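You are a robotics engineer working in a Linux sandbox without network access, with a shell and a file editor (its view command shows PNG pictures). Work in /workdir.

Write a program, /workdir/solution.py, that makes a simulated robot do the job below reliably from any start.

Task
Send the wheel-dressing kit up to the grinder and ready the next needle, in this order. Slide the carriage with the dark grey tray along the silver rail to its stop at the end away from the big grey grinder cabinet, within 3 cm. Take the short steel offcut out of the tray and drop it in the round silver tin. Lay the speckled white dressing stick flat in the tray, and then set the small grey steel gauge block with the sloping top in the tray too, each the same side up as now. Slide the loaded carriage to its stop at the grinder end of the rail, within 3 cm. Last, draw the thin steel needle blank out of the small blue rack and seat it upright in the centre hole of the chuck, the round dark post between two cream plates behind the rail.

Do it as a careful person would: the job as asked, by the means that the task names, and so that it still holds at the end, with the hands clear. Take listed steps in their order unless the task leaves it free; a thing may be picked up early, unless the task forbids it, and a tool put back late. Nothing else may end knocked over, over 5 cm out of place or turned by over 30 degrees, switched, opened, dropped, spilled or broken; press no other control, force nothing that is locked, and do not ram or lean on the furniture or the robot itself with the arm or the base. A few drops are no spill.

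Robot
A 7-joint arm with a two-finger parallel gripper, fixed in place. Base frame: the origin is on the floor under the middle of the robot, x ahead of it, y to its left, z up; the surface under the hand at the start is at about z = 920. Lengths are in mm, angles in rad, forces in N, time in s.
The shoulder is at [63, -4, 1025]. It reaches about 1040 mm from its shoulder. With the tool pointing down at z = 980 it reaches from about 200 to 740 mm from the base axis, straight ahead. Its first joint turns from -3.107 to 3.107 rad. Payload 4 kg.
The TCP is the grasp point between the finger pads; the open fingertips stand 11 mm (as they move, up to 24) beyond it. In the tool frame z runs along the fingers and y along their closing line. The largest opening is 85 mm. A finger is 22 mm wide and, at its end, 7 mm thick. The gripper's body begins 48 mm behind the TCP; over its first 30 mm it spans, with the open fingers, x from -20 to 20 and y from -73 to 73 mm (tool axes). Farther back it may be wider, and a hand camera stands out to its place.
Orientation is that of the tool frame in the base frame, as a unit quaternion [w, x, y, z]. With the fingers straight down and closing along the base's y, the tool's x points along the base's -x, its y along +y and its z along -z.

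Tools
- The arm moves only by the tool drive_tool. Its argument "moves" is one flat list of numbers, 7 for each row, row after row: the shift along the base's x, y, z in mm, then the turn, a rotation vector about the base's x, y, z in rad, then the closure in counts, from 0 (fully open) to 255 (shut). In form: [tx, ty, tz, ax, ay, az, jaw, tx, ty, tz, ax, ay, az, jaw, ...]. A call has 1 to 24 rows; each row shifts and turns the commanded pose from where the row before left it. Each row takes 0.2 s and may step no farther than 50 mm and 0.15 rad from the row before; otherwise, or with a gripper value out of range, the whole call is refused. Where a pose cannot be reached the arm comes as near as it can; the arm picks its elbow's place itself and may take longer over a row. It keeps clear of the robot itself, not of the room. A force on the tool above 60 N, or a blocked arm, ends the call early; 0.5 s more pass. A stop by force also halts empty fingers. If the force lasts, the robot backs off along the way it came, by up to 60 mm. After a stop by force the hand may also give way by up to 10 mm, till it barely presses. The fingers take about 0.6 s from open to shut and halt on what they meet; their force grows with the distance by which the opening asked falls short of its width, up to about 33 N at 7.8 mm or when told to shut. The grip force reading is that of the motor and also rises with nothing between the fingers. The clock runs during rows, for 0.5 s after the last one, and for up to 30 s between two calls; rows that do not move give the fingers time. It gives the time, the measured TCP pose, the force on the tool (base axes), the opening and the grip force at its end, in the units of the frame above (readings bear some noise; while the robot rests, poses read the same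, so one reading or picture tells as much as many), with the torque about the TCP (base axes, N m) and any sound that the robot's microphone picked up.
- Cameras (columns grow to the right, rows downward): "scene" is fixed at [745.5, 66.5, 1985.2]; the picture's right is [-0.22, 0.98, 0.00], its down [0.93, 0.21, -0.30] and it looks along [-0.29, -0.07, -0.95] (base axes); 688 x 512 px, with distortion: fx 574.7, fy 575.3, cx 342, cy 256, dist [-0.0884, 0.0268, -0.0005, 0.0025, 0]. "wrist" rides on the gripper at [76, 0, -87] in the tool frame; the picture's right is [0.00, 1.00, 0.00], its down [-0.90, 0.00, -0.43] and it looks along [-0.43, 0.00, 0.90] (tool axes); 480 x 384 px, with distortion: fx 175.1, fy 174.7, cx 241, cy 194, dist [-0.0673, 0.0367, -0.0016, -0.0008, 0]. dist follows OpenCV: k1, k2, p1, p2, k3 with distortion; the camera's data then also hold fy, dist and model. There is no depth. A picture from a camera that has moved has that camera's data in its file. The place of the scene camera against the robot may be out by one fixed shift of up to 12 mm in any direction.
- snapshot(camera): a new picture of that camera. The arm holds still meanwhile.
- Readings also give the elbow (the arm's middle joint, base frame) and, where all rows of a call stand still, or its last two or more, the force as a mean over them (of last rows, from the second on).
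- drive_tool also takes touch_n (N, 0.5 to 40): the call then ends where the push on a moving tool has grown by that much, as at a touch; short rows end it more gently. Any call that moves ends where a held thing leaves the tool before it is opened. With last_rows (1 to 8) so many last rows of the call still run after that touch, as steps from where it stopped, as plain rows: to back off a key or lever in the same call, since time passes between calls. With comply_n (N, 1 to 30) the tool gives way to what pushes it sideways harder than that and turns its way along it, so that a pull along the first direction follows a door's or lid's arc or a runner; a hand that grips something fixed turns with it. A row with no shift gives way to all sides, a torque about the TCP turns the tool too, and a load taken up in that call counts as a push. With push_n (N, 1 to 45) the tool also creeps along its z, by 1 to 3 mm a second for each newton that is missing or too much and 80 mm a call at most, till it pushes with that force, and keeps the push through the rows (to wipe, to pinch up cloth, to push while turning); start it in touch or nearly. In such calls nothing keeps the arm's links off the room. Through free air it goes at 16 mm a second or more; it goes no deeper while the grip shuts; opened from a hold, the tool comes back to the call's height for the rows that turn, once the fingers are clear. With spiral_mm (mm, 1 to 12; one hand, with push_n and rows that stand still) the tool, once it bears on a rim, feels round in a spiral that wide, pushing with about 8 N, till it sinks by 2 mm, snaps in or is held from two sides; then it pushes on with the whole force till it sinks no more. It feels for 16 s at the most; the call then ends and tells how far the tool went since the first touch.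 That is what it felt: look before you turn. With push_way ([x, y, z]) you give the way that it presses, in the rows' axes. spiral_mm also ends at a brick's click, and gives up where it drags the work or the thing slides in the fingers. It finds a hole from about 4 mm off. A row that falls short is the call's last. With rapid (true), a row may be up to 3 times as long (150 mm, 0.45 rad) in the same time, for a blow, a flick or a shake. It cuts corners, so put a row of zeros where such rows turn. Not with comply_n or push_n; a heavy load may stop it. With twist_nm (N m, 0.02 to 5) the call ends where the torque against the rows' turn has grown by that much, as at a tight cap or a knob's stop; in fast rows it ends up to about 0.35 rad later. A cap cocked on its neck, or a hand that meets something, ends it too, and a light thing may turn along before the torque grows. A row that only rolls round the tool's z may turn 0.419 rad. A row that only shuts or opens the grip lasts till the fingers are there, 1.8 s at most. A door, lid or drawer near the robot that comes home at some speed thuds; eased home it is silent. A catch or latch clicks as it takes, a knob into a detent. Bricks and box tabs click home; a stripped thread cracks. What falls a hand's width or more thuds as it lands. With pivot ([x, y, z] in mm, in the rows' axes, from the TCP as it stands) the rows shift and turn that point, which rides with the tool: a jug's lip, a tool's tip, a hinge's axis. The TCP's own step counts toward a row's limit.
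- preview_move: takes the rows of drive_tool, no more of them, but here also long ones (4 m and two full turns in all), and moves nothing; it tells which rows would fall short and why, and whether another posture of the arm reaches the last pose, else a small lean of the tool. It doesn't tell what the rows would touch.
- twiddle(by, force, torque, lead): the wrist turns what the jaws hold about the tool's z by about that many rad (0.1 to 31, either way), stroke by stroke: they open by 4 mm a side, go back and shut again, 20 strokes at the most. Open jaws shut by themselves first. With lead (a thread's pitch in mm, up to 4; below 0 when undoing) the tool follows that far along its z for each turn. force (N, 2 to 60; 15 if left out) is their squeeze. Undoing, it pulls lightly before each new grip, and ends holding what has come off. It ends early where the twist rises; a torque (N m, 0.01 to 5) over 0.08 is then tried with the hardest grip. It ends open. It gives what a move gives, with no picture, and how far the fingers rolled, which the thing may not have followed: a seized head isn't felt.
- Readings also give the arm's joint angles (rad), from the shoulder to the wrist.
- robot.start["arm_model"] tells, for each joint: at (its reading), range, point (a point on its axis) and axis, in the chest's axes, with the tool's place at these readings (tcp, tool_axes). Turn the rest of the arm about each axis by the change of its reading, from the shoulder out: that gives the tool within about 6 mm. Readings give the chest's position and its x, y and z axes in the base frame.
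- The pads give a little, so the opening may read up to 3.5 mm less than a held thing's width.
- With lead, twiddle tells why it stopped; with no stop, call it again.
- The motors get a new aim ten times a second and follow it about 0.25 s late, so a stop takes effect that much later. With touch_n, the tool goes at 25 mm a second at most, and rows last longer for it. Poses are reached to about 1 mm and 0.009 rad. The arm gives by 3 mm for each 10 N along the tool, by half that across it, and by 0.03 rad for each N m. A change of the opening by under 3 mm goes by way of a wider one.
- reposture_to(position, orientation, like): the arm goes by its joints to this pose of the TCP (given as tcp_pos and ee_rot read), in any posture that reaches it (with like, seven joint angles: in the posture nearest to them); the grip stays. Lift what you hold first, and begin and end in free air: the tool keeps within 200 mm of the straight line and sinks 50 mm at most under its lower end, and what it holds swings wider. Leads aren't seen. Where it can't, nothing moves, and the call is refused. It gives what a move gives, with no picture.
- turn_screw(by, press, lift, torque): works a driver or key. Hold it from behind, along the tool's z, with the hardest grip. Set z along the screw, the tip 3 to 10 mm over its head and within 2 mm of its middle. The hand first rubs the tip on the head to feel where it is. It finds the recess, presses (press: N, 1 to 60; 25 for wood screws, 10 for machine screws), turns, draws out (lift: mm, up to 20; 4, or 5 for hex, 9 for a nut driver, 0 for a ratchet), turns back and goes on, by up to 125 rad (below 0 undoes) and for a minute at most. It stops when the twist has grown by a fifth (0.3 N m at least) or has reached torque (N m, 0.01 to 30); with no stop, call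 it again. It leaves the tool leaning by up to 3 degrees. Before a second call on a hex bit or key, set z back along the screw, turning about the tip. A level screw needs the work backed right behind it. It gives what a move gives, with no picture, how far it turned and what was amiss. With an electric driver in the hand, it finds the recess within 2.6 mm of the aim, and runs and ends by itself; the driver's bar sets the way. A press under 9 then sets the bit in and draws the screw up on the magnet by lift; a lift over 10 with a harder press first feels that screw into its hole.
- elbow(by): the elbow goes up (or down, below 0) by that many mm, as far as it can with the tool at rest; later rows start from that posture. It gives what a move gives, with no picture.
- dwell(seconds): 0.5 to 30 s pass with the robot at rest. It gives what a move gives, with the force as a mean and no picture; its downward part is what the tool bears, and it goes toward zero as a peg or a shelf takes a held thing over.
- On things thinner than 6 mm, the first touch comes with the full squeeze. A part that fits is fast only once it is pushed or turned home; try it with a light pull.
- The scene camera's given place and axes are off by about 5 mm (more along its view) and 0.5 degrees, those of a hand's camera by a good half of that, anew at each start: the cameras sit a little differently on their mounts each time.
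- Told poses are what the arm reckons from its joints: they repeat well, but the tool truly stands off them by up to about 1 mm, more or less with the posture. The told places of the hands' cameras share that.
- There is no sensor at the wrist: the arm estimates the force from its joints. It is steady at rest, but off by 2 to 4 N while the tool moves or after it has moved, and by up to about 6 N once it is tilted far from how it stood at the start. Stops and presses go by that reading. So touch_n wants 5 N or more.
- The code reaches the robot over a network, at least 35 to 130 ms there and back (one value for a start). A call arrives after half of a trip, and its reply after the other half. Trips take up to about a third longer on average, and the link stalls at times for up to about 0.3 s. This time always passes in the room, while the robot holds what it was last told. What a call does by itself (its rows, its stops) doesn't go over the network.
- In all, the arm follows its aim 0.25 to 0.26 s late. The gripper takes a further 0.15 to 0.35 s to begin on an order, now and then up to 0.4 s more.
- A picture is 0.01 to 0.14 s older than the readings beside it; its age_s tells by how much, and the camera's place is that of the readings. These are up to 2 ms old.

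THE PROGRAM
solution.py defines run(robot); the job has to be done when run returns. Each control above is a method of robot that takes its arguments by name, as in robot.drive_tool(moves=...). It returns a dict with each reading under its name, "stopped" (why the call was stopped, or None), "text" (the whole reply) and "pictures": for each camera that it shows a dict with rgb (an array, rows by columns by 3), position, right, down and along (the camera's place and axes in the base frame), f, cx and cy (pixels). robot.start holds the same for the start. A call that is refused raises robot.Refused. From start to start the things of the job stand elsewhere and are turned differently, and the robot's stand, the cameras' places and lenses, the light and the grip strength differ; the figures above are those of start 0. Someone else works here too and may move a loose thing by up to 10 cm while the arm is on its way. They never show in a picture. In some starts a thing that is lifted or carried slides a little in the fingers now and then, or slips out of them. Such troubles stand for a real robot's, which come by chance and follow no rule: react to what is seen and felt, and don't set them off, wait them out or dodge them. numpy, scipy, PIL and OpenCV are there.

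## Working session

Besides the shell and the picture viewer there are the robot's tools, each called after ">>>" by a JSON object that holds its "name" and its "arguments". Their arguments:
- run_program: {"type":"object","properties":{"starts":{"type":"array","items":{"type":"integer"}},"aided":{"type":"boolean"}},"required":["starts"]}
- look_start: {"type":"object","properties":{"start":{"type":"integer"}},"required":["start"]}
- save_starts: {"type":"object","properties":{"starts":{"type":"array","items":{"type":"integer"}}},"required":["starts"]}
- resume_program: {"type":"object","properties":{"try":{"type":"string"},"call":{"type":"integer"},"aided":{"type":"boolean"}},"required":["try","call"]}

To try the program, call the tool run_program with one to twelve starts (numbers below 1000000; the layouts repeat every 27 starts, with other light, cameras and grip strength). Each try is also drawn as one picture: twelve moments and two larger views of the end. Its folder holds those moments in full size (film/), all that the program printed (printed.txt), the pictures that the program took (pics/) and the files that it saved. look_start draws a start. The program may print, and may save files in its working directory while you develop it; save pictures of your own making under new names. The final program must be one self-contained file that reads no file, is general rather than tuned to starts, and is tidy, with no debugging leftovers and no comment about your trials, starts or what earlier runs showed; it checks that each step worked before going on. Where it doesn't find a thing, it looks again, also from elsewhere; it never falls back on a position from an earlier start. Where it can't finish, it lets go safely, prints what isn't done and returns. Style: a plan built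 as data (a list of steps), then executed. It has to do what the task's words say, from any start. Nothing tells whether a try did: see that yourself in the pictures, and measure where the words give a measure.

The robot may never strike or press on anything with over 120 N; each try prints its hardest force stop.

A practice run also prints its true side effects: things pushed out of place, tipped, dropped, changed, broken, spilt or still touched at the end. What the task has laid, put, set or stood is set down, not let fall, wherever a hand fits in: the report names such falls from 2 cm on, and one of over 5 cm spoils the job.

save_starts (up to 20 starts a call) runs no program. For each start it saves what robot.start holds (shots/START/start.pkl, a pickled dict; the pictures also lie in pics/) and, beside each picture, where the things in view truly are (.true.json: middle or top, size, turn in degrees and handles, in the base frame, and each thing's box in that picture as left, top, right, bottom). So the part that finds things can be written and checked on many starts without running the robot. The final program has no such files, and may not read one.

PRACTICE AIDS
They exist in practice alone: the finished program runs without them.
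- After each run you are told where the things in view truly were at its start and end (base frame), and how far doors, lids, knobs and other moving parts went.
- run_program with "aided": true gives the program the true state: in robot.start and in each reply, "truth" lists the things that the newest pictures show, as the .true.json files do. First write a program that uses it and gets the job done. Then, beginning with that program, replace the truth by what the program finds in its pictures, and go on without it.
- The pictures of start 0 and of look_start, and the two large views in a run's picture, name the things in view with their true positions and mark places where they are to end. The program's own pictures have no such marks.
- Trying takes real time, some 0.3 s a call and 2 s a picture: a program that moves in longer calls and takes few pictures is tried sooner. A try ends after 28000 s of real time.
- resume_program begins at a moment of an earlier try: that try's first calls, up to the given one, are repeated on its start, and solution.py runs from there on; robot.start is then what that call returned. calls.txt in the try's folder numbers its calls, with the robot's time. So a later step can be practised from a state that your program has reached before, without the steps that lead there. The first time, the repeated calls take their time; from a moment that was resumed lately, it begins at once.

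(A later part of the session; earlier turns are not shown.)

```bash
cd /workdir && cat src/40_arm.py src/50_job.py
```

```text
# ---------------------------------------------------------------- the arm

class Arm:
    """Moves, grip and pictures, on top of the robot's controls."""

    def __init__(self, robot):
        self.robot = robot
        self.reading = start = robot.start
        self.jaw = 0
        self.held = None
        self.lost_at = None
        self.mount = None
        joints = np.array(start["arm_model"]["point"], float)
        self.shoulder = np.array(start["chest position"]) + at_level(joints[0], joints[1][2])
        self.upper = np.linalg.norm(joints[3] - joints[1])
        self.fore = np.linalg.norm(joints[5] - joints[3])
        self.hand = np.linalg.norm(start["arm_model"]["tcp"] - joints[5])
        self.eye = self.rot.T @ (np.array(start["pictures"]["wrist"]["position"]) - self.pos)

    @property
    def pos(self):
        return np.array(self.reading["tcp_pos"], float)

    @property
    def rot(self):
        return Rotation.from_quat(np.roll(self.reading["ee_rot"], -1)).as_matrix()

    @property
    def width(self):
        return float(self.reading["width"])

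    def bearing(self, pos):
        return np.arctan2(pos[1] - self.shoulder[1], pos[0] - self.shoulder[0])

    def posture(self, pos, rot):
        """The joint angles that give this pose with the elbow up, or None if it is too far or near."""
        wrist = pos - self.hand * rot[:, 2] - self.shoulder
        out = np.hypot(wrist[0], wrist[1])
        cosine = (wrist @ wrist - self.upper ** 2 - self.fore ** 2) / (2 * self.upper * self.fore)
        if abs(cosine) > 1 or out < 90:
            return None
        bend = np.arccos(cosine)
        lift = np.arctan2(out, wrist[2]) - np.arctan2(self.fore * np.sin(bend), self.upper + self.fore * cosine)
        swivel = np.arctan2(wrist[1], wrist[0])
        side = heading(swivel + np.pi / 2)
        forearm = turn(side * (lift + bend)) @ UP
        hinge = unit(np.cross(forearm, rot[:, 2]))
        twist = np.arctan2(np.cross(hinge, side) @ forearm, hinge @ side)
        roll = np.arctan2(rot[:, 0] @ hinge, -rot[:, 1] @ hinge)
        return np.array([swivel, lift, 0.0, bend, twist, np.arccos(forearm @ rot[:, 2]), roll])

    def reaches(self, pos, rot):
        q = self.posture(pos, rot)
        return q is not None and 0.3 < q[3] < 2.45 and q[5] < 1.97 and abs(q[6]) < 2.85

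    def leaned(self, pos, rot):
        """`rot`, with the fingers swung outwards as far as it takes to reach `pos`."""
        axis = heading(self.bearing(pos) - np.pi / 2)
        for lean in np.arange(0, 0.9, 0.04):
            if self.reaches(pos, turn(axis * lean) @ rot):
                return turn(axis * lean) @ rot
        return rot

    def attitude(self, pos, rot):
        """The tool's lean (two numbers) and roll, as seen along the arm."""
        local = turn(-UP * self.bearing(pos)) @ rot @ tool_rot(0).T
        lean = np.cross(UP, local[:, 2]) / np.sinc(np.arccos(min(local[2, 2], 1.0)) / np.pi)
        rest = turn(-lean) @ local
        return np.array([lean[0], lean[1], np.arctan2(rest[1, 0], rest[0, 0])])

    def line(self, start, end, step=40.0):
        """Poses a row apart on a straight line; the wrist rolls the way that its joint allows."""
        first, last = self.attitude(*start), self.attitude(*end)
        count = max(1, int(np.ceil(np.linalg.norm(end[0] - start[0]) / step)))
        while True:
            poses = []
            for part in np.linspace(0, 1, count + 1):
                pos = start[0] + part * (end[0] - start[0])
                lean_x, lean_y, roll = first + part * (last - first)
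                poses.append((pos, turn(UP * self.bearing(pos)) @ turn([lean_x, lean_y, 0]) @ tool_rot(roll)))
            if all(np.linalg.norm(rotvec(b[1] @ a[1].T)) < 0.135 for a, b in zip(poses, poses[1:])):
                return poses
            count += 1 + count // 8

    def path(self, waypoints, step):
        legs = [self.line(start, end, step)[1:] for start, end in zip(waypoints, waypoints[1:])]
        return [waypoints[0], *chain(*legs)]

    def drive(self, steps, **options):
        """Run rows (shift and turn); True if something stopped them."""
        for first in range(0, len(steps), 24):
            moves = [float(value) for step in steps[first:first + 24] for value in (*step, self.jaw)]
            self.reading = self.robot.drive_tool(moves=moves, **options)
            self.check_hold()
            if self.reading["stopped"]:
                return True
        return False

    def check_hold(self):
        if self.held and self.width < self.held.width * 0.72:
            name, self.held, self.lost_at = self.held.shape.name, None, self.pos
            raise Setback(f"the {name} slipped out of the fingers")

    def follow(self, *waypoints, step=40.0):
        """Go through the poses on straight lines, in stages: leaning the tool swings the elbow out."""
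        stage = []
        for pose in self.path([(self.pos, self.rot), *waypoints], step)[1:]:
            if stage and pose[1][:, 2] @ self.rot[:, 2] < np.cos(0.36):
                self.go_through(stage)
                stage = []
            stage.append(pose)
        self.go_through(stage + stage[-1:])

    def go_through(self, poses):
        pairs = zip([(self.pos, self.rot)] + poses, poses)
        stopped = self.drive([np.r_[b[0] - a[0], rotvec(b[1] @ a[1].T)] for a, b in pairs])
        if stopped or np.linalg.norm(self.pos - poses[-1][0]) > 8:
            raise Setback("the arm did not get where it was sent")
        self.raise_elbow()

    def shift(self, delta, step=25.0, touch=None):
        """Move without turning; with `touch`, end at a touch. True if it ended early."""
        count = max(1, int(np.ceil(np.linalg.norm(delta) / step)))
        options = {"touch_n": touch} if touch else {}
        return self.drive([np.r_[np.asarray(delta) / count, 0, 0, 0]] * count, **options)

    def lower(self, z, step=5.0, touch=8.0):
        """Go down to the height z; True if something is in the way, felt twice."""
        while self.shift(UP * (z - self.pos[2]), step, touch) and self.pos[2] > z + 1.5:
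            height = self.pos[2]
            self.shift(UP * max(z - height, -6.0), 1.0, touch)
            if height - self.pos[2] < 2:
                break
        return self.pos[2] > z + 1.5

    def open_to(self, width):
        self.held = None
        self.jaw = round(float(np.interp(width, [0, 1, 18, 42, 64.8, WIDE_OPEN], [255, 248, 200, 130, 60, 0])))
        if abs(self.width - width) > 1:
            self.drive([np.zeros(6)] * 3)

    def shut(self):
        self.jaw = 255
        self.drive([np.zeros(6)] * 4)

    def unwind(self, pos, rot):
        """Go by the joints to this pose, with the elbow up."""
        self.reading = self.robot.reposture_to(
            position=pos.tolist(), orientation=np.roll(Rotation.from_matrix(rot).as_quat(), 1).tolist(),
            like=self.posture(pos, rot).tolist())

    def raise_elbow(self):
        wrist = self.pos - self.hand * self.rot[:, 2]
        aside = (np.array(self.reading["elbow"]) - self.shoulder) @ heading(self.bearing(wrist) + np.pi / 2)
        if abs(aside) > 75:
            self.reading = self.robot.elbow(by=300)
            self.check_hold()

    def calibrate(self):
        for opening in KNUCKLE_HOLES:
            if self.mount is None:
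                self.open_to(opening)
                self.mount = calibrate_mount(self.hand_view(), self.pos, self.rot, opening)
        self.open_to(WIDE_OPEN)

    def scene_view(self):
        return View(self.robot.snapshot(camera="scene")["pictures"]["scene"])

    def hand_view(self):
        """A picture from the hand, with the gripper masked out."""
        view = View(self.robot.snapshot(camera="wrist")["pictures"]["wrist"], self.mount)
        for box in hand_boxes(self.width)[0]:
            view.hide(self.pos + lattice(*[spread(*span, 15) for span in box]) @ self.rot.T)
        return view


# ---------------------------------------------------------------- looking, moving and gripping

BENCH_ZONE = Zone((BENCH_EDGE - 7, -50), (-640, 520), BENCH)
RAIL_ZONE = Zone((-40, 35), RAIL_ENDS, RAIL_TOP)
CARDS_ZONE = Zone((-290, -90), (370, 580), BENCH)
STATIONS = (-270, 90, 380)
REST = (-200, 0, BENCH + 240)
LANE_X = -98.0
HOVER = 45.0
RELEASE = 7.0
ASKEW = 0.7
NEEDLE_PITCH = 0.45
NEEDLE_OPENING = 18.0
NUDGES = ((0, 0), (0, 0), (1.5, 0), (0, 0), (-1.5, 0), (0, 1.3), (0, -1.3), (3, 0), (-3, 0))

# A thing in the hand: the gripped width, and the tool's pose in the thing's frame.
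Hold = namedtuple("Hold", "shape width pos rot")
# Where the open hand comes down, and how far it then edges sideways before it shuts.
Grasp = namedtuple("Grasp", "pos rot opening edging hold")


class Job:
    """What is known of the bench, and the skills that the steps are made of."""

    def __init__(self, robot):
        self.arm = Arm(robot)
        self.rail = None
        self.scene_rail = None
        self.tray = None
        self.things = {}
        self.taken = {}
        self.bore = None
        self.tip = None
        self.grip = None

    # -- obstacles and travel

    def tray_frame(self):
        return Frame(self.rail.to_base([TRAY_X, self.tray, TRAY_FLOOR]), self.rail.yaw)

    def tray_zone(self):
        x, y = TRAY_INNER
        return Zone((TRAY_X - x, TRAY_X + x), (self.tray - y, self.tray + y), TRAY_FLOOR)

    def tray_walls(self):
        (x, y), (far_x, far_y), frame = TRAY_INNER, TRAY_OUTER, self.tray_frame()
        return [Column(frame, xs, ys, TRAY_RIM) for side in (-1, 1) for xs, ys in
                (((side * x, side * far_x), (-far_y, far_y)), ((-far_x, far_x), (side * y, side * far_y)))]

    def move_tray(self, place):
        """Note the tray's new place; its load rides along."""
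        for thing in self.things.values():
            if thing.origin[2] > TRAY_FLOOR - 1:
                thing.origin = thing.origin + self.rail.axes[:, 1] * (place - self.tray)
        self.tray = place

    def machine(self):
        columns = [Column(self.rail, *part) for part in (
            ((CHAIN_X, -31), (-450, 330), BENCH + 22),  # cable chain
            ((-31, 31), RAIL_ENDS, RAIL_TOP),           # rail
            ((-42, 42), (310, 460), BENCH + 62),        # end block and motor
            ((58, 143), (-66, 66), PLATE_TOP),          # chuck and plates
            ((60, 205), (90, 330), BENCH + 110),        # index wheel
            ((62, 190), (-285, -95), BENCH + 290),      # stack of pallets
            ((0, 400), (455, 900), BENCH + 400),        # housing
            ((-400, 400), (-1200, -680), BENCH + 900))]  # grinder
        control_panel = Frame(self.rail.to_base([-420, -540, 0]), self.rail.yaw - 0.36)
        columns.append(Column(control_panel, (-400, 85), (-200, 25), BENCH + 400))
        if self.tray is not None:
            x, y = TRAY_OUTER
            columns += self.tray_walls() + [Column(self.tray_frame(), (-x, x), (-y, y), TRAY_FLOOR)]
        return columns

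    def obstacles(self, floor=BENCH, without=None):
        """Everything that stands higher than `floor`."""
        columns = self.machine() + [thing.column() for thing in self.things.values() if thing.shape is not without]
        if RACK in self.things and NEEDLE not in self.taken:
            top = BENCH + RACK.height + NEEDLE.length - RACK_DEPTH
            columns.append(Column(self.things[RACK], (RACK_HOLES[0], RACK_HOLES[-1]), (0, 0), top, 6))
        return [column for column in columns if column.top > floor + 1]

    def body(self):
        """Points of the hand and its load, in the tool's frame."""
        hold, hand = self.arm.held, hand_points(self.arm.width)
        if hold is None:
            return hand
        return np.vstack([hand, (Thing(hold.shape, np.zeros(3), 0).points() - hold.pos) @ hold.rot])

    def room(self, poses, enough):
        """How far the hand and its load keep from everything on the way through the poses, up to `enough`."""
        body, columns = self.body(), self.obstacles()
        return min(clearance(pos + body @ rot.T, columns, enough) for pos, rot in self.arm.path(poses, 18))

    def clear_way(self, poses, margin):
        return all(self.arm.reaches(*pose) for pose in self.arm.path(poses, 18)) and self.room(poses, margin) >= margin

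    def travel(self, pos, rot, height=TRAVEL_Z):
        """Go to a pose: straight if that is short and clear, else up, across and down, around tall things."""
        arm = self.arm
        step = 25.0 if arm.held else 40.0
        if np.linalg.norm((pos - arm.pos)[:2]) < 130 and self.clear_way([(arm.pos, arm.rot), (pos, rot)], 14):
            return arm.follow((pos, rot), step=step)

        def raised(place, attitude, farthest=np.inf):
            x, y, z = self.rail.to_local(place)
            place = self.rail.to_base([min(x, farthest), y, max(z, height)])
            return place, arm.leaned(place, attitude)

        up, over = raised(arm.pos, arm.rot), raised(pos, rot)
        leave, enter = raised(arm.pos, arm.rot, -110), raised(pos, rot, -110)
        ways = [up, over], [up, enter, over], [up, leave, over], [up, leave, enter, over]
        way = max(ways, key=lambda poses: self.room(poses, 30) - len(poses))
        arm.follow(*(way if arm.pos[2] < height - 3 else way[1:]), step=step)
        if pos[2] < height or np.linalg.norm(pos - arm.pos) > 3:
            arm.follow((pos, rot), step=step)

    def skim(self, waypoints):
        """The way over these poses that keeps the load just clear of whatever it passes."""
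        body, columns = self.body(), self.obstacles()
        poses = self.arm.path([(at_level(pos, 0), rot) for pos, rot in waypoints], 22)
        heights = [lift_needed(pos + body @ rot.T, columns, 18) for pos, rot in poses]
        heights[-1] = max(heights[-1], waypoints[-1][0][2])
        heights = ndimage.grey_closing(ndimage.maximum_filter1d(heights, 3), 5)
        return [(at_level(pos, z), rot) for (pos, rot), z in zip(poses, heights)]

    def carry(self, pos, rot):
        """Bring the held thing to a pose or over it, as low as the way allows and squarely across the tray's side."""
        arm, rail = self.arm, self.rail
        ends = rail.to_local([arm.pos, pos])
        outer, inner = np.argsort(ends[:, 0])
        routes = [[]]
        if ends[outer, 0] < CHAIN_X < ends[inner, 0]:
            routes = [[ends[inner, 1] + y] for y in (0, 60, -60, 120)] + [ends[:, 1]]
        ways = [self.skim([(arm.pos, arm.rot), *[(rail.to_base([LANE_X, y, 0]), rot) for y in route], (pos, rot)])
                for route in routes]
        ways = [way for way in ways if all(p[2] < TRAVEL_Z and arm.reaches(p, r) for p, r in way)]
        if RACK not in self.things or not ways:
            return self.travel(pos, rot)
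        arm.follow(*min(ways, key=lambda way: sum((p[2] - BENCH) ** 2 for p, _ in way)), step=25)

    def back_off(self):
        """After a setback: loosen an idle grip and rise."""
        arm = self.arm
        if not arm.held and arm.jaw == 255:
            arm.open_to(arm.width + 10)
        if arm.pos[2] < TRAVEL_Z - HOVER:
            arm.shift(UP * HOVER)

    def put_back(self):
        """Return the held thing to where it was taken."""
        arm = self.arm
        pos, rot = self.taken[arm.held.shape]
        self.travel(pos + UP * HOVER, rot)
        arm.lower(pos[2], 2.0)
        arm.open_to(arm.width + RELEASE)
        arm.shift(UP * 2 * HOVER, 15)

    # -- looking

    def corrected(self, view):
        """The fixed camera's picture, its place corrected by what the hand's camera saw of the rail."""
        view.pos = self.rail.to_base(self.scene_rail.to_local(view.pos))
        view.axes = self.rail.axes @ self.scene_rail.axes.T @ view.axes
        return view

    def look_down(self, point, z=TRAVEL_Z, rot=None):
        """Bring the hand's camera over a point, or as near as there is room, and take a picture."""
        arm = self.arm
        if rot is None:
            roll = np.clip(arm.attitude(arm.pos, arm.rot)[2], -1.2, 1.2)
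            rot = tool_rot(arm.bearing(point) + roll, -0.06)
        for _ in range(3):
            pos = at_level(point - rot @ arm.eye, z)
            rot = arm.leaned(pos, rot)
        if clearance(pos + hand_points(arm.width) @ rot.T, self.obstacles()) < 16:
            if z < TRAVEL_Z:
                return self.look_down(point, z + 15, rot)
            return self.look_down(point + unit(self.rail.to_base(REST) - pos) * 15, z, rot)
        self.travel(pos, rot)
        return arm.hand_view()

    def station_view(self, y):
        return self.look_down(self.rail.to_base([-130, y, 0]), BENCH + 245, tool_rot(self.rail.yaw + np.pi / 2, 0.2))

    def chuck_views(self):
        for x, y in ((10, 90), (-50, 50), (35, 130)):
            yield self.look_down(self.rail.to_base([x, y, 0]), BENCH + 240, tool_rot(self.rail.yaw + 2.0, 0.2))

    def find(self, view, zone, shape, doubt=0.0, blind=0):
        if shape is OFFCUT:
            return find_rod(view, self.rail, zone, shape, self.obstacles(zone.floor, shape), 0.38 - 0.4 * doubt)
        return find_thing(view, self.rail, zone, shape, 0.6 - doubt, blind)

    def still_there(self, view, thing, blind=1):
        seen = self.find(view, zone_around(self.rail, thing.origin, 12), thing.shape, 0.24, blind)
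        return seen is not None and thing.agrees(seen)

    def spot(self, view):
        """The things that a picture shows on the bench."""
        found = {}
        for shape in (RACK, TIN, STICK, BLOCK, CARDS):
            if shape not in self.taken:
                thing = self.find(view, CARDS_ZONE if shape is CARDS else BENCH_ZONE, shape)
                if thing:
                    found[shape] = thing
                    view.hide(thing.points(30, 1))
        return found

    def search(self, view, shape, doubt=0.0):
        """Look for a thing on the bench, in the tray and on the rail; note what else is on the bench."""
        found = self.spot(deepcopy(view) if shape is OFFCUT else view)
        if view.pos[2] < BENCH + 450:
            self.things.update(found)
        if shape in found:
            return found[shape]
        for other in self.things.values():
            if other.shape is not shape and other.shape in self.taken:
                view.hide(other.points(30, 1))
        zones = [self.tray_zone() if shape is OFFCUT else BENCH_ZONE]
        if shape in self.taken:
            zones = [self.tray_zone(), BENCH_ZONE, RAIL_ZONE]
        things = [self.find(view, zone, shape, doubt) for zone in zones]
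        return max(filter(None, things), key=lambda thing: thing.score, default=None)

    def sweep(self):
        """Pictures along the whole bench, outwards from where something was lost, or from the hand."""
        arm, rail = self.arm, self.rail
        here = rail.to_local(arm.pos if arm.lost_at is None else arm.lost_at)[1]
        for x, ys in ((-130, range(-420, 421, 140)), (-60, range(-350, 351, 140))):
            for y in sorted(ys, key=lambda y: abs(y - here - 30)):
                yield self.look_down(rail.to_base([x, y, 0]), rot=tool_rot(rail.yaw + np.pi / 2, 0.05))

    def guesses(self, shape):
        """Places where a thing may be, the likeliest first."""
        if shape in self.things:
            yield self.things[shape].origin
        overview = [] if shape is OFFCUT else [self.corrected(self.arm.scene_view())]
        for view in chain(overview, self.sweep()):
            thing = self.search(view, shape, 0.1)
            if thing:
                yield thing.origin

    def locate(self, shape):
        """Find a thing and measure it from straight above."""
        for guess in self.guesses(shape):
            for aside in ([0, 0, 0], [-45, 25, 0], [35, -35, 0], [0, 0, 0]):
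                view = self.look_down(guess + aside, BENCH + 130 if shape is OFFCUT else TRAVEL_Z)
                thing = self.search(view, shape)
                if thing:
                    self.things[shape], guess = thing, thing.origin
                    if np.linalg.norm((guess - view.pos)[:2]) < 70:
                        return thing
        self.things.pop(shape, None)
        raise Setback(f"the {shape.name} is nowhere to be seen")

    def locate_tray(self, way):
        """Measure where the tray is, from above the end that is pushed to send it that way."""
        rot = tool_rot(self.rail.yaw + way * np.pi / 2)
        for x in (-45, -15, -75):
            view = self.look_down(self.rail.to_base([x, self.tray - way * 80, 0]), rot=rot)
            expected, seen = self.tray, find_tray(view, self.rail)
            if seen is not None and abs(seen - expected) < 30:
                return self.move_tray(seen)
            if seen is None:
                seen = find_tray(self.corrected(self.arm.scene_view()), self.rail)
            if seen is not None:
                self.move_tray(seen)
        raise Setback("the tray cannot be made out")

    # -- gripping and setting down

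    def grasp_options(self, thing):
        """Ways to take a thing, as (cost, yaw, gripped width, offset, edging, pitch, cant, opening)."""
        shape, thin = thing.shape, thing.shape is OFFCUT
        ways = [(0, 0, shape.width, shape.length)]
        if thin:
            ways += [(14, askew, shape.width, shape.width) for askew in (-ASKEW, ASKEW)]
        if shape.length < 65:
            ways += [(17 if thin else 5, np.pi / 2, shape.length, shape.width)]
        pitches, cants = np.arange(-4, 5) * 0.15, [0] if thin else np.linspace(-0.24, 0.24, 5)
        for (cost, yaw, width, length), flip, notch, pitch, cant, spare in product(
                ways, (0, np.pi), range(-3, 4), pitches, cants, (18, 10)):
            offset = notch * (7 if thin else 0.08 * length)
            edging = np.clip(offset, -length / 2 - 4.5, length / 2 + 4.5) - offset
            low_corner = np.sign(pitch) * (offset + edging) + FINGER_HALF - 7 * abs(pitch)
            if thin and pitch and abs(low_corner - 1) > max(length / 2 - 6, 2.5):
                continue
            roll = wrap(thing.yaw + yaw + flip - self.arm.bearing(thing.origin))
            cost += (1 + thin) * abs(notch) + 5 * abs(pitch) + 30 * abs(cant) + (18 - spare + abs(roll)) / 5
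            opening = width + spare + 2 * FINGER_HALF * np.tan(ASKEW) * (abs(yaw) == ASKEW)
            yield cost, yaw + flip, width, offset, edging, pitch, cant, opening

    def plan_grasp(self, thing):
        """The plainest grasp that the arm reaches and that keeps the hand clear of the rest."""
        others = nearby(thing.origin, self.obstacles(thing.origin[2], thing.shape))
        best, lowest = None, np.inf
        for cost, yaw, width, offset, edging, pitch, cant, opening in sorted(self.grasp_options(thing)):
            if cost >= lowest:
                break
            rot, tip = tool_rot(yaw, pitch, cant), finger_reach(width)
            rise = 2.5 + FINGER_HALF * abs(np.sin(pitch)) + (opening / 2 + FINGER_THICK) * abs(np.sin(cant))
            pad = heading(yaw) * offset + UP * (rise - 7 * rot[2, 2])
            pos, rot = thing.to_base(pad - (tip - 7) * rot[:, 2]), thing.axes @ rot
            if not (self.arm.reaches(pos, rot) and self.arm.reaches(pos + UP * HOVER, rot)):
                continue
            hand = pos + hand_points(opening) @ rot.T
            between = pos + lattice([0], spread(-opening / 2, opening / 2, 2), [tip]) @ rot.T
            gap = clearance(np.vstack([hand, between]), others, 14)
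            cost += (14 - gap) ** 2 / 8
            if gap > 1 and cost < lowest and clearance(hand, [thing.column()], 2) > 1:
                level = tool_rot(yaw, pitch)
                hold = Hold(thing.shape, width, pad + heading(yaw) * edging - (tip - 7) * level[:, 2], level)
                best, lowest = Grasp(pos, rot, opening, heading(thing.yaw + yaw) * edging, hold), cost
        if best is None:
            raise Setback(f"the hand does not fit around the {thing.shape.name}")
        return best

    def pick(self, shape):
        """Find a thing, look once more from just above it, and take it."""
        arm, thing, before = self.arm, self.locate(shape), None
        for _ in range(4):
            grasp = self.plan_grasp(thing)
            arm.open_to(grasp.opening)
            self.travel(grasp.pos + UP * HOVER, grasp.rot)
            if self.still_there(arm.hand_view(), thing) or (before and thing.agrees(before)):
                break
            before, thing = thing, self.locate(shape)
        else:
            raise Setback(f"the {shape.name} does not stay put")
        if shape is OFFCUT:
            growth = (finger_reach(grasp.hold.width) - finger_reach(grasp.opening)) * -grasp.rot[2, 2]
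            contact = grasp.pos[2] - 2.5 - growth
            arm.lower(contact + 8) or arm.lower(contact - 8, 1.0, 6)
            if abs(arm.pos[2] - contact) > 3.5:
                raise Setback(f"the fingers did not come down beside the {shape.name}")
            arm.shift(UP * (max(growth, 0) + 0.6))
            if grasp.edging.any():
                arm.shift(grasp.edging, 1.0, 6)
        elif arm.lower(grasp.pos[2]) and arm.pos[2] > grasp.pos[2] + 4:
            raise Setback(f"the fingers met something beside the {shape.name}")
        self.close_on(grasp.hold)
        arm.shift(UP * 20, 10)

    def close_on(self, hold):
        self.arm.shut()
        if not max(hold.width - 5, 0.4) < self.arm.width < hold.width + 3:
            raise Setback(f"the fingers did not close on the {hold.shape.name}")
        self.arm.held = hold._replace(width=self.arm.width)
        self.things.pop(hold.shape, None)
        self.taken[hold.shape] = self.arm.pos, self.arm.rot

    def plan_place(self, wish):
        """A place in the tray for the held thing, near `wish`, with room for it and for the hand."""
        hold, tray = self.arm.held, self.tray_frame()
        others = nearby(tray.origin, self.obstacles(TRAY_FLOOR))
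        hand = hand_points(hold.width + RELEASE)
        spots = product(np.arange(-27, 28, 3), np.arange(-90, 91, 6), np.arange(4) * np.pi / 2)
        best, lowest = None, np.inf
        for cost, x, y, yaw in sorted((np.hypot(x - wish[0], y - wish[1]) / 20, x, y, yaw) for x, y, yaw in spots):
            if cost >= lowest:
                break
            thing = Thing(hold.shape, tray.to_base([x, y, 0]), tray.yaw + yaw)
            pos, rot = thing.to_base(hold.pos), thing.axes @ hold.rot
            room = min(self.margin_in_tray(thing), clearance(thing.points(), others, 14))
            cost += (14 - room) ** 2 / 10 + 0.1 * np.linalg.norm(
                self.arm.attitude(pos, rot) - self.arm.attitude(self.arm.pos, self.arm.rot))
            if room < 3 or cost >= lowest or not all(self.arm.reaches(pos + UP * z, rot) for z in (0, HOVER)):
                continue
            gap = clearance(pos + hand @ rot.T, others, 8)
            cost += (8 - gap) ** 2 / 8
            if gap > 1 and cost < lowest:
                best, lowest = thing, cost
        if best is None:
            raise Setback(f"there is no room in the tray for the {hold.shape.name}")
        return best

    def margin_in_tray(self, thing):
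        return (TRAY_INNER - abs(self.tray_frame().to_local(thing.points())[:, :2])).min()

    def set_down(self, thing):
        """Lower the held thing until it bears at that place, and let go."""
        arm, hold = self.arm, self.arm.held
        pos, rot = thing.to_base(hold.pos), thing.axes @ hold.rot
        self.carry(pos + UP * 25, rot)
        arm.lower(pos[2] + 10) or arm.lower(pos[2] - 6, 1.5, 7)
        self.things[thing.shape] = thing
        arm.open_to(arm.width + RELEASE)
        arm.shift(UP * HOVER, 15)
```

```bash
cd /workdir && cat src/30_find.py; cat build.py dev_log.py dev_drop.py
```

```text
# ---------------------------------------------------------------- finding things in a picture

def rail_samples(view, frame, xs, ys, image):
    """The image on a grid at the rail's height; NaN where it is not seen."""
    points = frame.to_base(lattice(xs, ys, [RAIL_TOP])).reshape(len(xs), len(ys), 3)
    return np.where(view.sees(points), view.sample(image, points), np.nan)


def find_rail(view):
    """A frame on the long bright band of the rail's width, or None."""
    tone, xs, ys = view.tone(1.0), np.arange(250.0, 1000, 3), np.arange(-900.0, 900, 15)
    best, most = None, 20
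    for yaw in np.radians(np.arange(-40, 40.1, 1.0)):
        grid = rail_samples(view, Frame(np.zeros(3), yaw), xs, ys, tone)
        inside = np.min([np.roll(grid, k, 0) for k in (-9, 0, 9)], 0)
        outside = np.max([np.roll(grid, k, 0) for k in (-13, 15)], 0)
        votes = np.nansum(np.clip(inside - outside, 0, 1.2), 1)
        if votes.max() > most:
            best, most = Frame(heading(yaw) * xs[votes.argmax()], yaw), votes.max()
    return best


def refine_rail(views, rail):
    """Fit the frame to the rail's far edge, as the hand's camera sees it."""
    xs, ys = RAIL_HALF + np.arange(-35, 35, 0.25), spread(RAIL_ENDS[0] + 40, RAIL_ENDS[1] - 40, 6)
    edge = []
    for view in views:
        grid = rail_samples(view, rail, xs, ys, cv2.GaussianBlur(view.grey, (0, 0), 0.7))
        fall = np.nan_to_num(grid[:-12] - grid[12:])
        good = (fall.max(0) > 35) & (abs(ys - rail.to_local(view.pos)[1]) < 200) & ~np.isnan(grid).any(0)
        edge += list(zip(xs[fall.argmax(0) + 6][good], ys[good]))
    if len(edge) < 30:
        return None
    x, y = np.array(edge).T
    offset, slope = least_squares(lambda line: line[0] + line[1] * y - x, [np.median(x), 0], loss="soft_l1").x
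    if np.median(abs(offset + slope * y - x)) > 2:
        return None
    return Frame(rail.to_base([offset - RAIL_HALF, 0, 0]), rail.yaw - np.arctan(slope))


def find_chuck(view, rail):
    """The rail's frame, moved along to the middle of the two cream plates, or None."""
    tone, ys = view.tone(1.0), np.arange(-700, 700, 1.0)

    def shade(offsets, percent):
        local = lattice(CHUCK_X + np.linspace(-25, 25, 7), offsets, [PLATE_TOP])
        points = rail.to_base(local + ys[:, None, None] * [0, 1, 0])
        return np.percentile(np.where(view.sees(points), view.sample(tone, points), np.nan), percent, axis=1)

    scores = []
    for middle in (-PLATE_Y, PLATE_Y):
        beside = np.fmin(shade([middle - 12], 50), shade([middle + 12], 50))
        scores.append(shade([middle - 4, middle, middle + 4], 15) - beside)
    scores = np.nan_to_num(np.min(scores, 0))
    if scores.max() < 0.6:
        return None
    return Frame(rail.to_base([0, ys[scores.argmax()], 0]), rail.yaw)


def find_tray(view, rail):
    """Where along the rail the tray's middle is, from the stretch of rail that it hides, or None."""
    ys = np.arange(RAIL_ENDS[0] + 5, RAIL_ENDS[1] - 5, 0.5)
    shade = np.percentile(rail_samples(view, rail, np.linspace(-24, 24, 13), ys, view.grey), 15, axis=0)
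    eye = rail.to_local(view.pos)
    shade[abs(ys - eye[1]) > 1.3 * (eye[2] - RAIL_TOP)] = np.nan
    if np.isfinite(shade).sum() < 200:
        return None
    dim, bright = np.nanpercentile(shade, [10, 95])
    dark = np.nan_to_num(np.clip((0.6 * dim + 0.4 * bright - shade) / 20, -1, 1))
    total = np.cumsum(dark) * 0.5
    stretch = (eye[2] - RAIL_TOP) / (eye[2] - TRAY_RIM)
    low, high = ys - TRAY_OUTER[1], ys + TRAY_OUTER[1]
    low = np.minimum(low, eye[1] + (low - eye[1]) * stretch)
    high = np.maximum(high, eye[1] + (high - eye[1]) * stretch)

    def darkness(start, end):
        return np.interp(end, ys, total) - np.interp(start, ys, total)

    ends = np.array([darkness(low, low + 12) - darkness(low - 12, low),
                     darkness(high - 12, high) - darkness(high, high + 12)])
    best = np.argmax(darkness(low, high) + ends.sum(0))
    if bright < 1.5 * dim or darkness(low, high)[best] < 50 or ends[:, best].max() < 14:
        return None
    return ys[best]


def find_bore(view, guess, reach):
    """The mouth of the chuck's centre hole, a dark spot amid three bright screws, or None."""
    radius = round(4.5 * view.focal[0] / np.linalg.norm(guess - view.pos)) + 1
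    points = guess + lattice(spread(-reach, reach, 0.7), spread(-reach, reach, 0.7), [0])
    screws = np.array([heading(angle) * SCREW_RING for angle in np.arange(36) * np.pi / 18]).reshape(3, 12, 3)
    tone = view.tone(radius / 3)
    ring = view.sample(tone, points[:, None, None] + screws)
    shine = np.clip(ring - np.median(ring, (1, 2), keepdims=True), 0, 0.3).mean(1).max(1) / 0.3
    scores = view.sample(dark_spots(view.grey, radius, 0.8), points) * shine * view.sees(points)
    if scores.max() < 0.2:
        return None
    pixel = spot_centre(cv2.GaussianBlur(view.grey, (0, 0), 0.6), view.project(points[scores.argmax()]), radius)
    return view.at_height(view.pos + view.ray(pixel), guess[2])


def outline(shape):
    """The four sides of a shape, each a list of (outward direction, points on it)."""
    if shape is TIN:
        angles = np.arange(32).reshape(4, 8) * np.pi / 16
        return [[(a, heading(a)[None] * shape.width / 2) for a in side] for side in angles]
    x, y = shape.length / 2, shape.width / 2
    along, across = spread(-0.9 * x, 0.9 * x, max(3, x / 7)), spread(-0.6 * y, 0.6 * y, y / 3)
    return [[(0, lattice([x], across, [0]))], [(np.pi, lattice([-x], across, [0]))],
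            [(np.pi / 2, lattice(along, [y], [0]))], [(-np.pi / 2, lattice(along, [-y], [0]))]]


class EdgeMap:
    """A picture's edges, laid on level grids at the heights of a shape's top and foot."""

    def __init__(self, view, image, frame, zone, shape, step):
        self.step = step
        self.border = int(np.hypot(shape.length, shape.width) / 2 / step) + 2
        self.xs, self.ys = np.arange(*zone.xs, step), np.arange(*zone.ys, step)
        xs, ys = (axis[0] + step * np.arange(-self.border, len(axis) + self.border) for axis in (self.xs, self.ys))
        eye = frame.to_local(view.pos)
        self.to_eye = np.float32(np.meshgrid(eye[0] - xs, eye[1] - ys, indexing="ij"))
        slopes = np.gradient(image)
        self.levels = []
        for z in (zone.floor + shape.face, zone.floor):
            points = frame.to_base(lattice(xs, ys, [z])).reshape(len(xs), len(ys), 3)
            uv = view.project(points)
            down, right = (pick_pixels(slope, uv) for slope in slopes)
            rise = right * np.array(np.gradient(uv[..., 0])) + down * np.array(np.gradient(uv[..., 1]))
            seen = view.sees(points)
            rise *= seen * np.hypot(down, right) / (np.hypot(*rise) + 1e-9)
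            self.levels.append((np.float32(rise), np.float32(seen)))

    def falling(self, angle):
        """How clearly the picture darkens towards `angle`, 0 to 1, and where that can be seen."""
        c, s = float(np.cos(angle)), float(np.sin(angle))
        top, foot = (-(c * x + s * y) - abs(c * y - s * x) for (x, y), _ in self.levels)
        facing = c * self.to_eye[0] + s * self.to_eye[1] > 0
        fall = np.maximum(np.maximum(top, foot * facing), 0)
        return fall / (fall + 0.06), self.levels[0][1]

    def shifted(self, grid, offset):
        i, j = self.border + np.round(offset[:2] / self.step).astype(int)
        return grid[i:i + len(self.xs), j:j + len(self.ys)]

    def match(self, shape, yaw, blind):
        """How well the outline fits at each place, 0 to 1; `blind` sides may be out of sight."""
        weakness, hidden, axes = 0, 0, turn(UP * yaw)
        for side in outline(shape):
            clear, seen, count = 0, 0, 0
            for angle, points in side:
                fall, visible = self.falling(angle + yaw)
                for offset in points @ axes.T:
                    clear = clear + self.shifted(fall, offset)
                    seen = seen + self.shifted(visible, offset)
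                    count += 1
            shown = seen > 0.3 * count
            weakness = weakness + shown * (seen + 0.5) / (clear + 0.02 * count)
            hidden = hidden + ~shown
        return (hidden <= blind) * (4 - hidden) / np.maximum(weakness, 1)


def best_fit(view, image, rail, zone, shape, step, yaws, blind):
    edges = EdgeMap(view, image, rail, zone, shape, step)
    best = None
    for yaw in [0.0] if shape is TIN else yaws:
        scores = edges.match(shape, yaw, blind)
        i, j = np.unravel_index(scores.argmax(), scores.shape)
        if best is None or scores[i, j] > best.score:
            best = Thing(shape, rail.to_base([edges.xs[i], edges.ys[j], zone.floor]), rail.yaw + yaw, scores[i, j])
    return best


def best_rod(view, image, rail, zone, shape, columns, step, yaws):
    """The best line of a rod's length that is darker or brighter than both its sides."""
    may_be_dark = shape is not OFFCUT or zone.floor > BENCH + 1
    middle = rail.to_base([np.mean(zone.xs), np.mean(zone.ys), zone.floor + shape.width / 2])
    half = np.array([np.ptp(zone.xs), np.ptp(zone.ys)]) / 2
    xs, ys = (np.arange(-size, size, step) for size in half + shape.length / 2 + 15)
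    points = middle + lattice(xs, ys, [0]).reshape(len(xs), len(ys), 3) @ rail.axes.T
    within = (abs(xs) < half[0])[:, None] & (abs(ys) < half[1])
    free = np.uint8(view.sees(points) & (rail.to_local(points)[..., 0] > BENCH_EDGE + 6))
    for column in columns:
        corners = column_corners(column, middle[2], min(column.top, view.pos[2] - 30), 0 if shape is OFFCUT else 4)
        shadow = ((view.at_height(corners, middle[2]) - middle) @ rail.axes[:, :2] - [xs[0], ys[0]]) / step
        cv2.fillConvexPoly(free, cv2.convexHull(np.int32(shadow[:, ::-1].round())), 0)
    flat = np.float32(np.dstack([view.sample(image, points), free, within]))

    def moved(grid, along=0.0, across=0.0):
        return np.roll(grid, (round(along / step), round(across / step)), (0, 1))

    def mean_along(grid, length):
        return cv2.blur(grid, (1, round(length / step) | 1))

    best = None
    for yaw in yaws:
        axes = turn(UP * yaw)[:2, :2]
        reach = abs(axes.T) @ half + [shape.length / 2 + 15, 10]
        first = (-axes @ reach - [xs[0], ys[0]]) / step
        shade, seen, wanted = cv2.split(cv2.warpAffine(
            flat, np.c_[axes[::-1, ::-1], first[::-1]], tuple(np.int32(2 * reach[::-1] / step).tolist()),
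            flags=cv2.INTER_LINEAR | cv2.WARP_INVERSE_MAP))
        shade, flank = mean_along(shade, 5), shape.width / 2 + 2.5
        left, right = moved(shade, 0, flank), moved(shade, 0, -flank)
        lines = [moved(shade, 0, k * (shape.width / 2 - 1)) for k in (-1, 0, 1)]
        contrast = np.sqrt(sum(np.maximum((line - left) * (line - right), 0) * (may_be_dark | (line > left))
                               for line in lines) / 3)
        contrast = np.maximum(contrast - 0.025, 0) / (contrast + 0.06 + abs(left - right) / 2)
        quarters = mean_along(contrast * seen, shape.length / 4)
        quarters = [moved(quarters, k * shape.length / 8) for k in (-3, -1, 1, 3)]
        beyond = cv2.dilate(mean_along(np.where(seen > 0.5, contrast, 0.25), 8), np.ones((1, round(9 / step) | 1)))
        beyond = np.maximum(*[moved(beyond, k * (shape.length / 2 + 7)) for k in (-1, 1)])
        scores = wanted * (np.minimum.reduce(quarters) / 2 + sum(quarters) / 8 - beyond * (shape is not NEEDLE_PART))
        peak = np.unravel_index(scores.argmax(), scores.shape)
        if best is None or scores[peak] > best.score:
            place = middle + rail.axes[:, :2] @ axes @ (np.array(peak) * step - reach)
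            best = Thing(shape, at_level(place, zone.floor), rail.yaw + yaw, scores[peak])
    return best


def zone_around(rail, point, reach):
    x, y, z = rail.to_local(point)
    return Zone((x - reach, x + reach), (y - reach, y + reach), z)


def visible_part(view, rail, zone):
    """The part of the zone that the view shows from not too far aside, or None."""
    local = lattice(spread(*zone.xs, 10), spread(*zone.ys, 10), [zone.floor])
    way = rail.to_base(local) - view.pos
    local = local[view.sees(rail.to_base(local)) & (np.hypot(way[:, 0], way[:, 1]) < -1.3 * way[:, 2])]
    if len(local) == 0 or np.ptp(local[:, :2], axis=0).min() < 5:
        return None
    return Zone(*zip(local.min(0)[:2], local.max(0)[:2]), zone.floor)


def blueness(view):
    smooth = cv2.GaussianBlur(view.rgb, (0, 0), 0.8)
    return np.clip(smooth[..., 2] - 1.35 * smooth[..., 0], 0, None) / 50


def looks_right(view, rail, thing):
    """The stick must be speckled white, and the block must not be a link of the dark cable chain."""
    x, y = thing.shape.length * 0.42, thing.shape.width * 0.28
    face = thing.to_base(lattice(spread(-x, x, 1), spread(-y, y, 1), [thing.shape.face]))
    shade = view.sample(view.grey, face[view.sees(face)])
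    specks, dim, light = np.percentile(shade, [2, 25, 70]) if len(shade) else (0, 0, 0)
    if thing.shape is STICK:
        return light > 110 and dim > 0.72 * light and specks < 0.92 * light
    return thing.shape is not BLOCK or dim > 65 or rail.to_local(thing.origin)[0] < CHAIN_X - 14


def find_thing(view, rail, zone, shape, least, blind=0):
    """The best fitting thing of this shape in the zone, or None."""
    zone = visible_part(view, rail, zone)
    if zone is None:
        return None
    image = blueness(view) if shape is RACK else view.tone(0.8)
    step = min(1.5, shape.width / 6)
    twist = 3.5 * step / shape.length
    rough = best_fit(view, image, rail, zone, shape, step, np.arange(0, np.pi, twist), blind)
    yaws = rough.yaw - rail.yaw + twist * np.linspace(-1, 1, 11)
    thing = best_fit(view, image, rail, zone_around(rail, rough.origin, 3), shape, 0.4, yaws, blind)
    return thing if thing.score > least and looks_right(view, rail, thing) else None


def find_rod(view, rail, zone, shape, columns, least):
    """The best fitting steel rod of this size that lies in the zone, outside the obstacles, or None."""
    zone = visible_part(view, rail, zone)
    if zone is None:
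        return None
    image, twist = view.tone(0.6), 3.5 / shape.length
    off_edges = 0.15 * (zone.floor == RAIL_TOP)
    yaws = np.arange(off_edges - np.pi / 2, np.pi / 2 - off_edges, twist)
    rough = best_rod(view, image, rail, zone, shape, columns, 1.0, yaws)
    yaws = rough.yaw - rail.yaw + twist * np.linspace(-1, 1, 11)
    rod = best_rod(view, image, rail, zone_around(rail, rough.origin, 4), shape, columns, 0.5, yaws)
    return rod if rod.score > least else None


def ridge(view, points, axis):
    """How much a needle through the points would differ in colour from both its sides, 0 to 1."""
    aside = unit(np.cross(points - view.pos, axis))
    uv = view.project(points)
    step = view.project(points + aside) - uv
    smooth = cv2.split(np.log(cv2.GaussianBlur(view.rgb, (0, 0), 0.6) + 15))
    left, *lines, right = (np.array([pick_pixels(colour, uv + offset * step) for colour in smooth])
                           for offset in (-3.8, -1.1, 0, 1.1, 3.8))
    contrast = np.sqrt(np.maximum(((lines - left) * (lines - right)).mean(1), 0)).mean(0)
    return view.sees(points) * contrast / (contrast + 0.18)


def find_upright(views, mouths):
    """The needle that stands in one of these holes: (hole, place at its mouth, way up, score)."""
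    heights = np.arange(6.0, 79, 1.5)[:, None]
    leans = lattice(spread(-0.066, 0.066, 0.006), spread(-0.066, 0.066, 0.006), [0])
    best = None
    for mouth in mouths:
        starts = mouth + leans * RACK_DEPTH / 2
        points = starts[:, None] + heights * (leans + UP)[:, None]
        scores = np.mean([ridge(view, points, UP).mean(1) for view in views], 0)
        k = scores.argmax()
        if best is None or scores[k] > best[3]:
            best = mouth, starts[k], unit(leans[k] + UP), scores[k]
    return best


def best_needle(views, pairs):
    """The needle that fits the pictures best, on any of the lines through these pairs of points."""
    ways, steps = unit(pairs[:, 1:] - pairs[:, :1]), np.arange(-120.0, 121, 2)
    points = pairs.mean(1, keepdims=True) + steps[:, None] * ways
    shown = np.sort([ridge(view, points, ways) for view in views], 0)
    total = np.cumsum(shown[:-1].mean(0) * (points[..., 2] > BENCH - 6), 1)
    count, margin = NEEDLE.length // 2, 10
    first = np.arange(margin, len(steps) - count - margin)

    def mean(start, end):
        return (total[:, first + end] - total[:, first + start]) / (end - start)

    ends = mean(0, 4) - mean(-4, 0) + mean(count - 4, count) - mean(count, count + 4)
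    scores = mean(0, count) + 0.1 * ends - 0.6 * np.maximum(mean(-margin, -1), mean(count + 1, count + margin))
    line, start = np.unravel_index(scores.argmax(), scores.shape)
    return Rod(points[line, first[start] + 1:][:count].mean(0), ways[line, 0], scores[line, start])


def fit_needle(views, part):
    """The needle in space, given a part of it as the first picture shows it, laid on a level."""
    ends = part.to_base(np.outer([-0.5, 0.5], [part.shape.length, 0, 0]) + UP * NEEDLE.width / 2)
    heights = lattice(*[spread(BENCH - 2, BENCH + 90, 2)] * 2)
    rod = best_needle(views, views[0].at_height(ends, heights[..., None]))
    for step in (3, 3, 1.5, 1.5, 0.8, 0.4):
        aside = unit(np.cross(UP, rod.way))
        moves = lattice(*[[0, -step, step]] * 4).reshape(-1, 2, 2) @ [aside, np.cross(rod.way, aside)]
        rod = best_needle(views, rod.middle + np.outer([-0.5, 0.5], rod.way) * NEEDLE.length + moves)
    return rod


def find_tip(view, rail, tip):
    """A point on the line of sight to the hanging needle's end, seen dark against the rail, or None."""
    sight = unit(tip - view.pos)
    aside = unit(np.cross(sight, UP))
    along = np.cross(aside, sight)
    ups, sides = np.arange(-25, 25, 0.1), np.arange(-9, 9, 0.2)
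    points = tip + ups[:, None, None] * along + sides[:, None] * aside
    on_rail = abs(rail.to_local(view.at_height(points, RAIL_TOP))[..., 0]) < RAIL_HALF - 3
    ups, points = ups[on_rail.all(1)], points[on_rail.all(1)]
    if len(ups) < 60:
        return None
    shade = view.sample(cv2.GaussianBlur(view.grey, (0, 0), 0.6), points)
    dark = 1 - shade / np.median(shade, axis=1, keepdims=True)
    near = abs(sides - sides[dark[-30:].mean(0).argmax()]) < 2.5
    depth = dark[:, near].mean(1)
    end = np.argmin(np.cumsum(depth - depth[-30:].mean() / 2))
    if depth[-30:].mean() < 0.08 or not 15 < end < len(ups) - 30:
        return None
    end = np.argmin(np.cumsum(depth - depth[end + 15:end + 45].mean() / 2))
    profile = dark[end + 10:end + 70].mean(0)
    weight = near * np.clip(profile / profile[near].max() - 0.25, 0, 0.4)
    rounding = NEEDLE.width / 2 * abs(sight[2]) * np.pi / 4
    return tip + (ups[end] + rounding) * along + (weight @ sides) / weight.sum() * aside


import glob,sys
s=''.join(open(f).read() for f in sorted(glob.glob('src/*.py'))).rstrip()+'\n'
open('lib.py','w').write(s)
for extra in sys.argv[1:]: s+='\n\n'+open(extra).read()
open('solution.py','w').write(s)
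import pickle as _pk, time as _tm, traceback as _tb
np.set_printoptions(precision=2, suppress=True, linewidth=200)
_T = {}; _L = []; _J = []
_NAMES = {RACK:'blue needle rack',TIN:'scrap tin',STICK:'white dressing stick',BLOCK:'angle gauge block',OFFCUT:'steel offcut',CARDS:'banded card pack',NEEDLE:'needle blank'}
_print = print
def _log(*a): _L.append(' '.join(str(x) for x in a))
def print(*a):
    _log('##', *a)
    if not str(a[0]).startswith('Done'): _print(*a)
class _Spy:
    def __init__(s, r):
        s.r = r; s.start = r.start; s.Refused = r.Refused; s.n = 0; s.note(r.start)
    def note(s, out):
        for t in out.get('truth') or []: _T[t['name']] = t
    def __getattr__(s, name):
        def call(**kw):
            out = getattr(s.r, name)(**kw); s.n += 1; s.note(out)
            if name == 'snapshot':
                j = _J[0]; pic = dict(out['pictures'][kw['camera']]); pic['rgb'] = cv2.imencode('.png', pic['rgb'])[1]
                _pk.dump(dict(pic=pic, cam=kw['camera'], mount=j.arm.mount, pos=j.arm.pos, rot=j.arm.rot, width=j.arm.width, T=dict(_T), rail=j.rail and (j.rail.origin, j.rail.yaw), tray=j.tray, held=j.arm.held and (j.arm.held.shape.name, *j.arm.held[1:4])), open('v%03d.pkl' % s.n, 'wb'))
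                _log(s.n, 'snap', kw['camera'], *[(t['name'][-6:], t['centre'], t['yaw'], t['tilt']) for t in out.get('truth') or [] if j.arm.held and t['name'] == _NAMES[j.arm.held.shape]])
            elif 'tcp_pos' in out:
                m = np.reshape(kw.get('moves', [0] * 7), (-1, 7))
                _log(s.n, name[:5], len(m), m[:, :3].sum(0).round(1), int(m[-1, 6]), {k: v for k, v in kw.items() if k not in ('moves', 'like', 'position', 'orientation')} or '', 't', out['clock'], 'p', out['tcp_pos'], 'F', out['ft_force'], 'w', out['width'], 'q3', out['joint angles'][2], 'e', np.int32(out['elbow']), (out['stopped'] or '')[:60], *[l for l in out['text'].splitlines() if 'sound' in l or 'heard' in l])
                if out['elbow'][1] < -200 and out['elbow'][2] < 1360 and out['elbow'][0] < 200: print('ELBOW', s.n, out['elbow'])
            return out
        return call
_init = Job.__init__
def _init2(s, r): _init(s, r); _J.append(s)
Job.__init__ = _init2
_find_thing = find_thing
def find_thing(view, rail, zone, shape, *a, **k):
    t = _find_thing(view, rail, zone, shape, *a, **k)
    if t or zone.xs[1] - zone.xs[0] < 30:
        tr = _T.get(_NAMES.get(shape))
        _log('    saw', shape.name, *([t.origin.round(1), round(np.degrees(t.yaw) % 180), round(float(t.score), 2), 'err', (t.origin - tr['centre'])[:2].round(1) if tr else ''] if t else ['NOTHING']))
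    return t
_find_rod = find_rod
def find_rod(view, rail, zone, shape, *a, **k):
    t = _find_rod(view, rail, zone, shape, *a, **k)
    tr = _T.get(_NAMES.get(shape))
    if t or zone.xs[1] - zone.xs[0] < 70: _log('    saw', shape.name, *([t.origin.round(1), round(np.degrees(t.yaw) % 180), round(float(t.score), 2), 'err', (t.origin - tr['centre'])[:2].round(1) if tr else ''] if t else ['NOTHING']))
    return t
_cy = Job.carry
def _cy2(s, *a):
    _cy(s, *a)
    if _T and s.arm.held.shape is not OFFCUT: s.arm.hand_view()
Job.carry = _cy2
_pg = Job.plan_grasp
def _pg2(s, t):
    g = _pg(s, t); _log('    grasp', g.pos, 'z', g.rot[:, 2], 'y', g.rot[:, 1], g.opening, g.hold.pos, 'gap', round(clearance(g.pos + hand_points(g.opening) @ g.rot.T, s.obstacles(t.origin[2], t.shape)), 1)); return g
Job.plan_grasp = _pg2
def _wrap(name):
    f = globals()[name]
    def g(*a, **k):
        r = f(*a, **k); _log('   ', name, r if name != 'find_upright' else r[3], *(['tip', _J[0].tip] if r is None else []), _T.get('needle blank') if name == 'fit_needle' else ''); return r
    globals()[name] = g
for _n in 'find_tip find_bore find_upright sight_tip aim_needle find_tray fit_needle close_on_needle'.split(): _wrap(_n)
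_run = run
def run(robot):
    t = _tm.process_time(); w = _tm.time()
    try: _run(_Spy(robot))
    except Exception: print(_tb.format_exc())
    finally:
        j = _J[0]; _log('cpu', _tm.process_time() - t, 'wall', _tm.time() - w, 'rail', j.rail and (j.rail.to_base([CHUCK_X, 0, 0]), j.rail.yaw), j.tray, j.arm.mount)
        open('log.txt', 'w').write('\n'.join(_L) + '\n')
_follow = Arm.follow
def _follow2(s, *w, **k):
    j = _J[0]
    if j.rail:
        tall = [c for c in j.machine() if c.top > 1000]
        r = min(clearance(p + hand_points(s.width) @ q.T, tall, 12) for p, q in s.path([(s.pos, s.rot), *w], 25))
        if r < 12: print('TIGHT', round(r, 1), s.pos, w[-1][0])
    return _follow(s, *w, **k)
Arm.follow = _follow2
PLAN = [PLAN[0], PLAN[6], PLAN[7]]
ATTEMPTS = 4
_drive = Arm.drive; _once = []
def _drive2(s, steps, **k):
    if s.held and not _once and np.linalg.norm(np.sum(steps, 0)[:2]) > 60:
        _once.append(1); rng = np.random.default_rng(int(abs(s.robot.start['tcp_pos'][1]) * 10) + int(s.robot.start['pictures']['wrist']['f'] * 100))
        n = rng.integers(len(steps) - 2); steps = steps[:n + 5]
        s.reading = s.robot.drive_tool(moves=[float(v) for i, st in enumerate(steps[:24]) for v in (*st, 255 if i < n else 225)])
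        _print('DROP at', s.pos); s.shut()
    return _drive(s, steps, **k)
Arm.drive = _drive2
```

```bash
cd /workdir && python3 build.py && wc -l solution.py && awk 'length>120' solution.py | head; python3 -m pyflakes solution.py 2>&1 | head; cat t18.py; ls runs | tail -5
```

```text
1713 solution.py
python3.13: No module named pyflakes
import glob,re,numpy as np
for f in sorted(glob.glob('runs/0*_start*/log.txt')):
    L=open(f).read().splitlines(); p=None; took=None; lost=None
    for l in L:
        m=re.search(r' p \[(.*?)\]',l)
        if m: p=np.array(eval(m[1]))
        if 'close_on_needle' in l and took is None: took=p
        if 'needle slipped' in l and lost is None: lost=p
        if 'fit_needle' in l and lost is not None and took is not None and '{' in l:
            t=eval(l[l.index('{'):]); a=np.radians(t['yaw']+90); z=np.array([np.cos(a),np.sin(a)])
            tr=(lost-took)[:2]; c=np.array(t['centre'][:2])-took[:2]
            print(f.split('/')[1],'travel',tr.round(),round(z@tr/np.linalg.norm(tr),2),'from rack',c.round(),round(z@c/np.linalg.norm(c),2),t['tilt'],t['centre'][2]); break
024_start40
024_start41
024_start42
024_start61
024_start62
```

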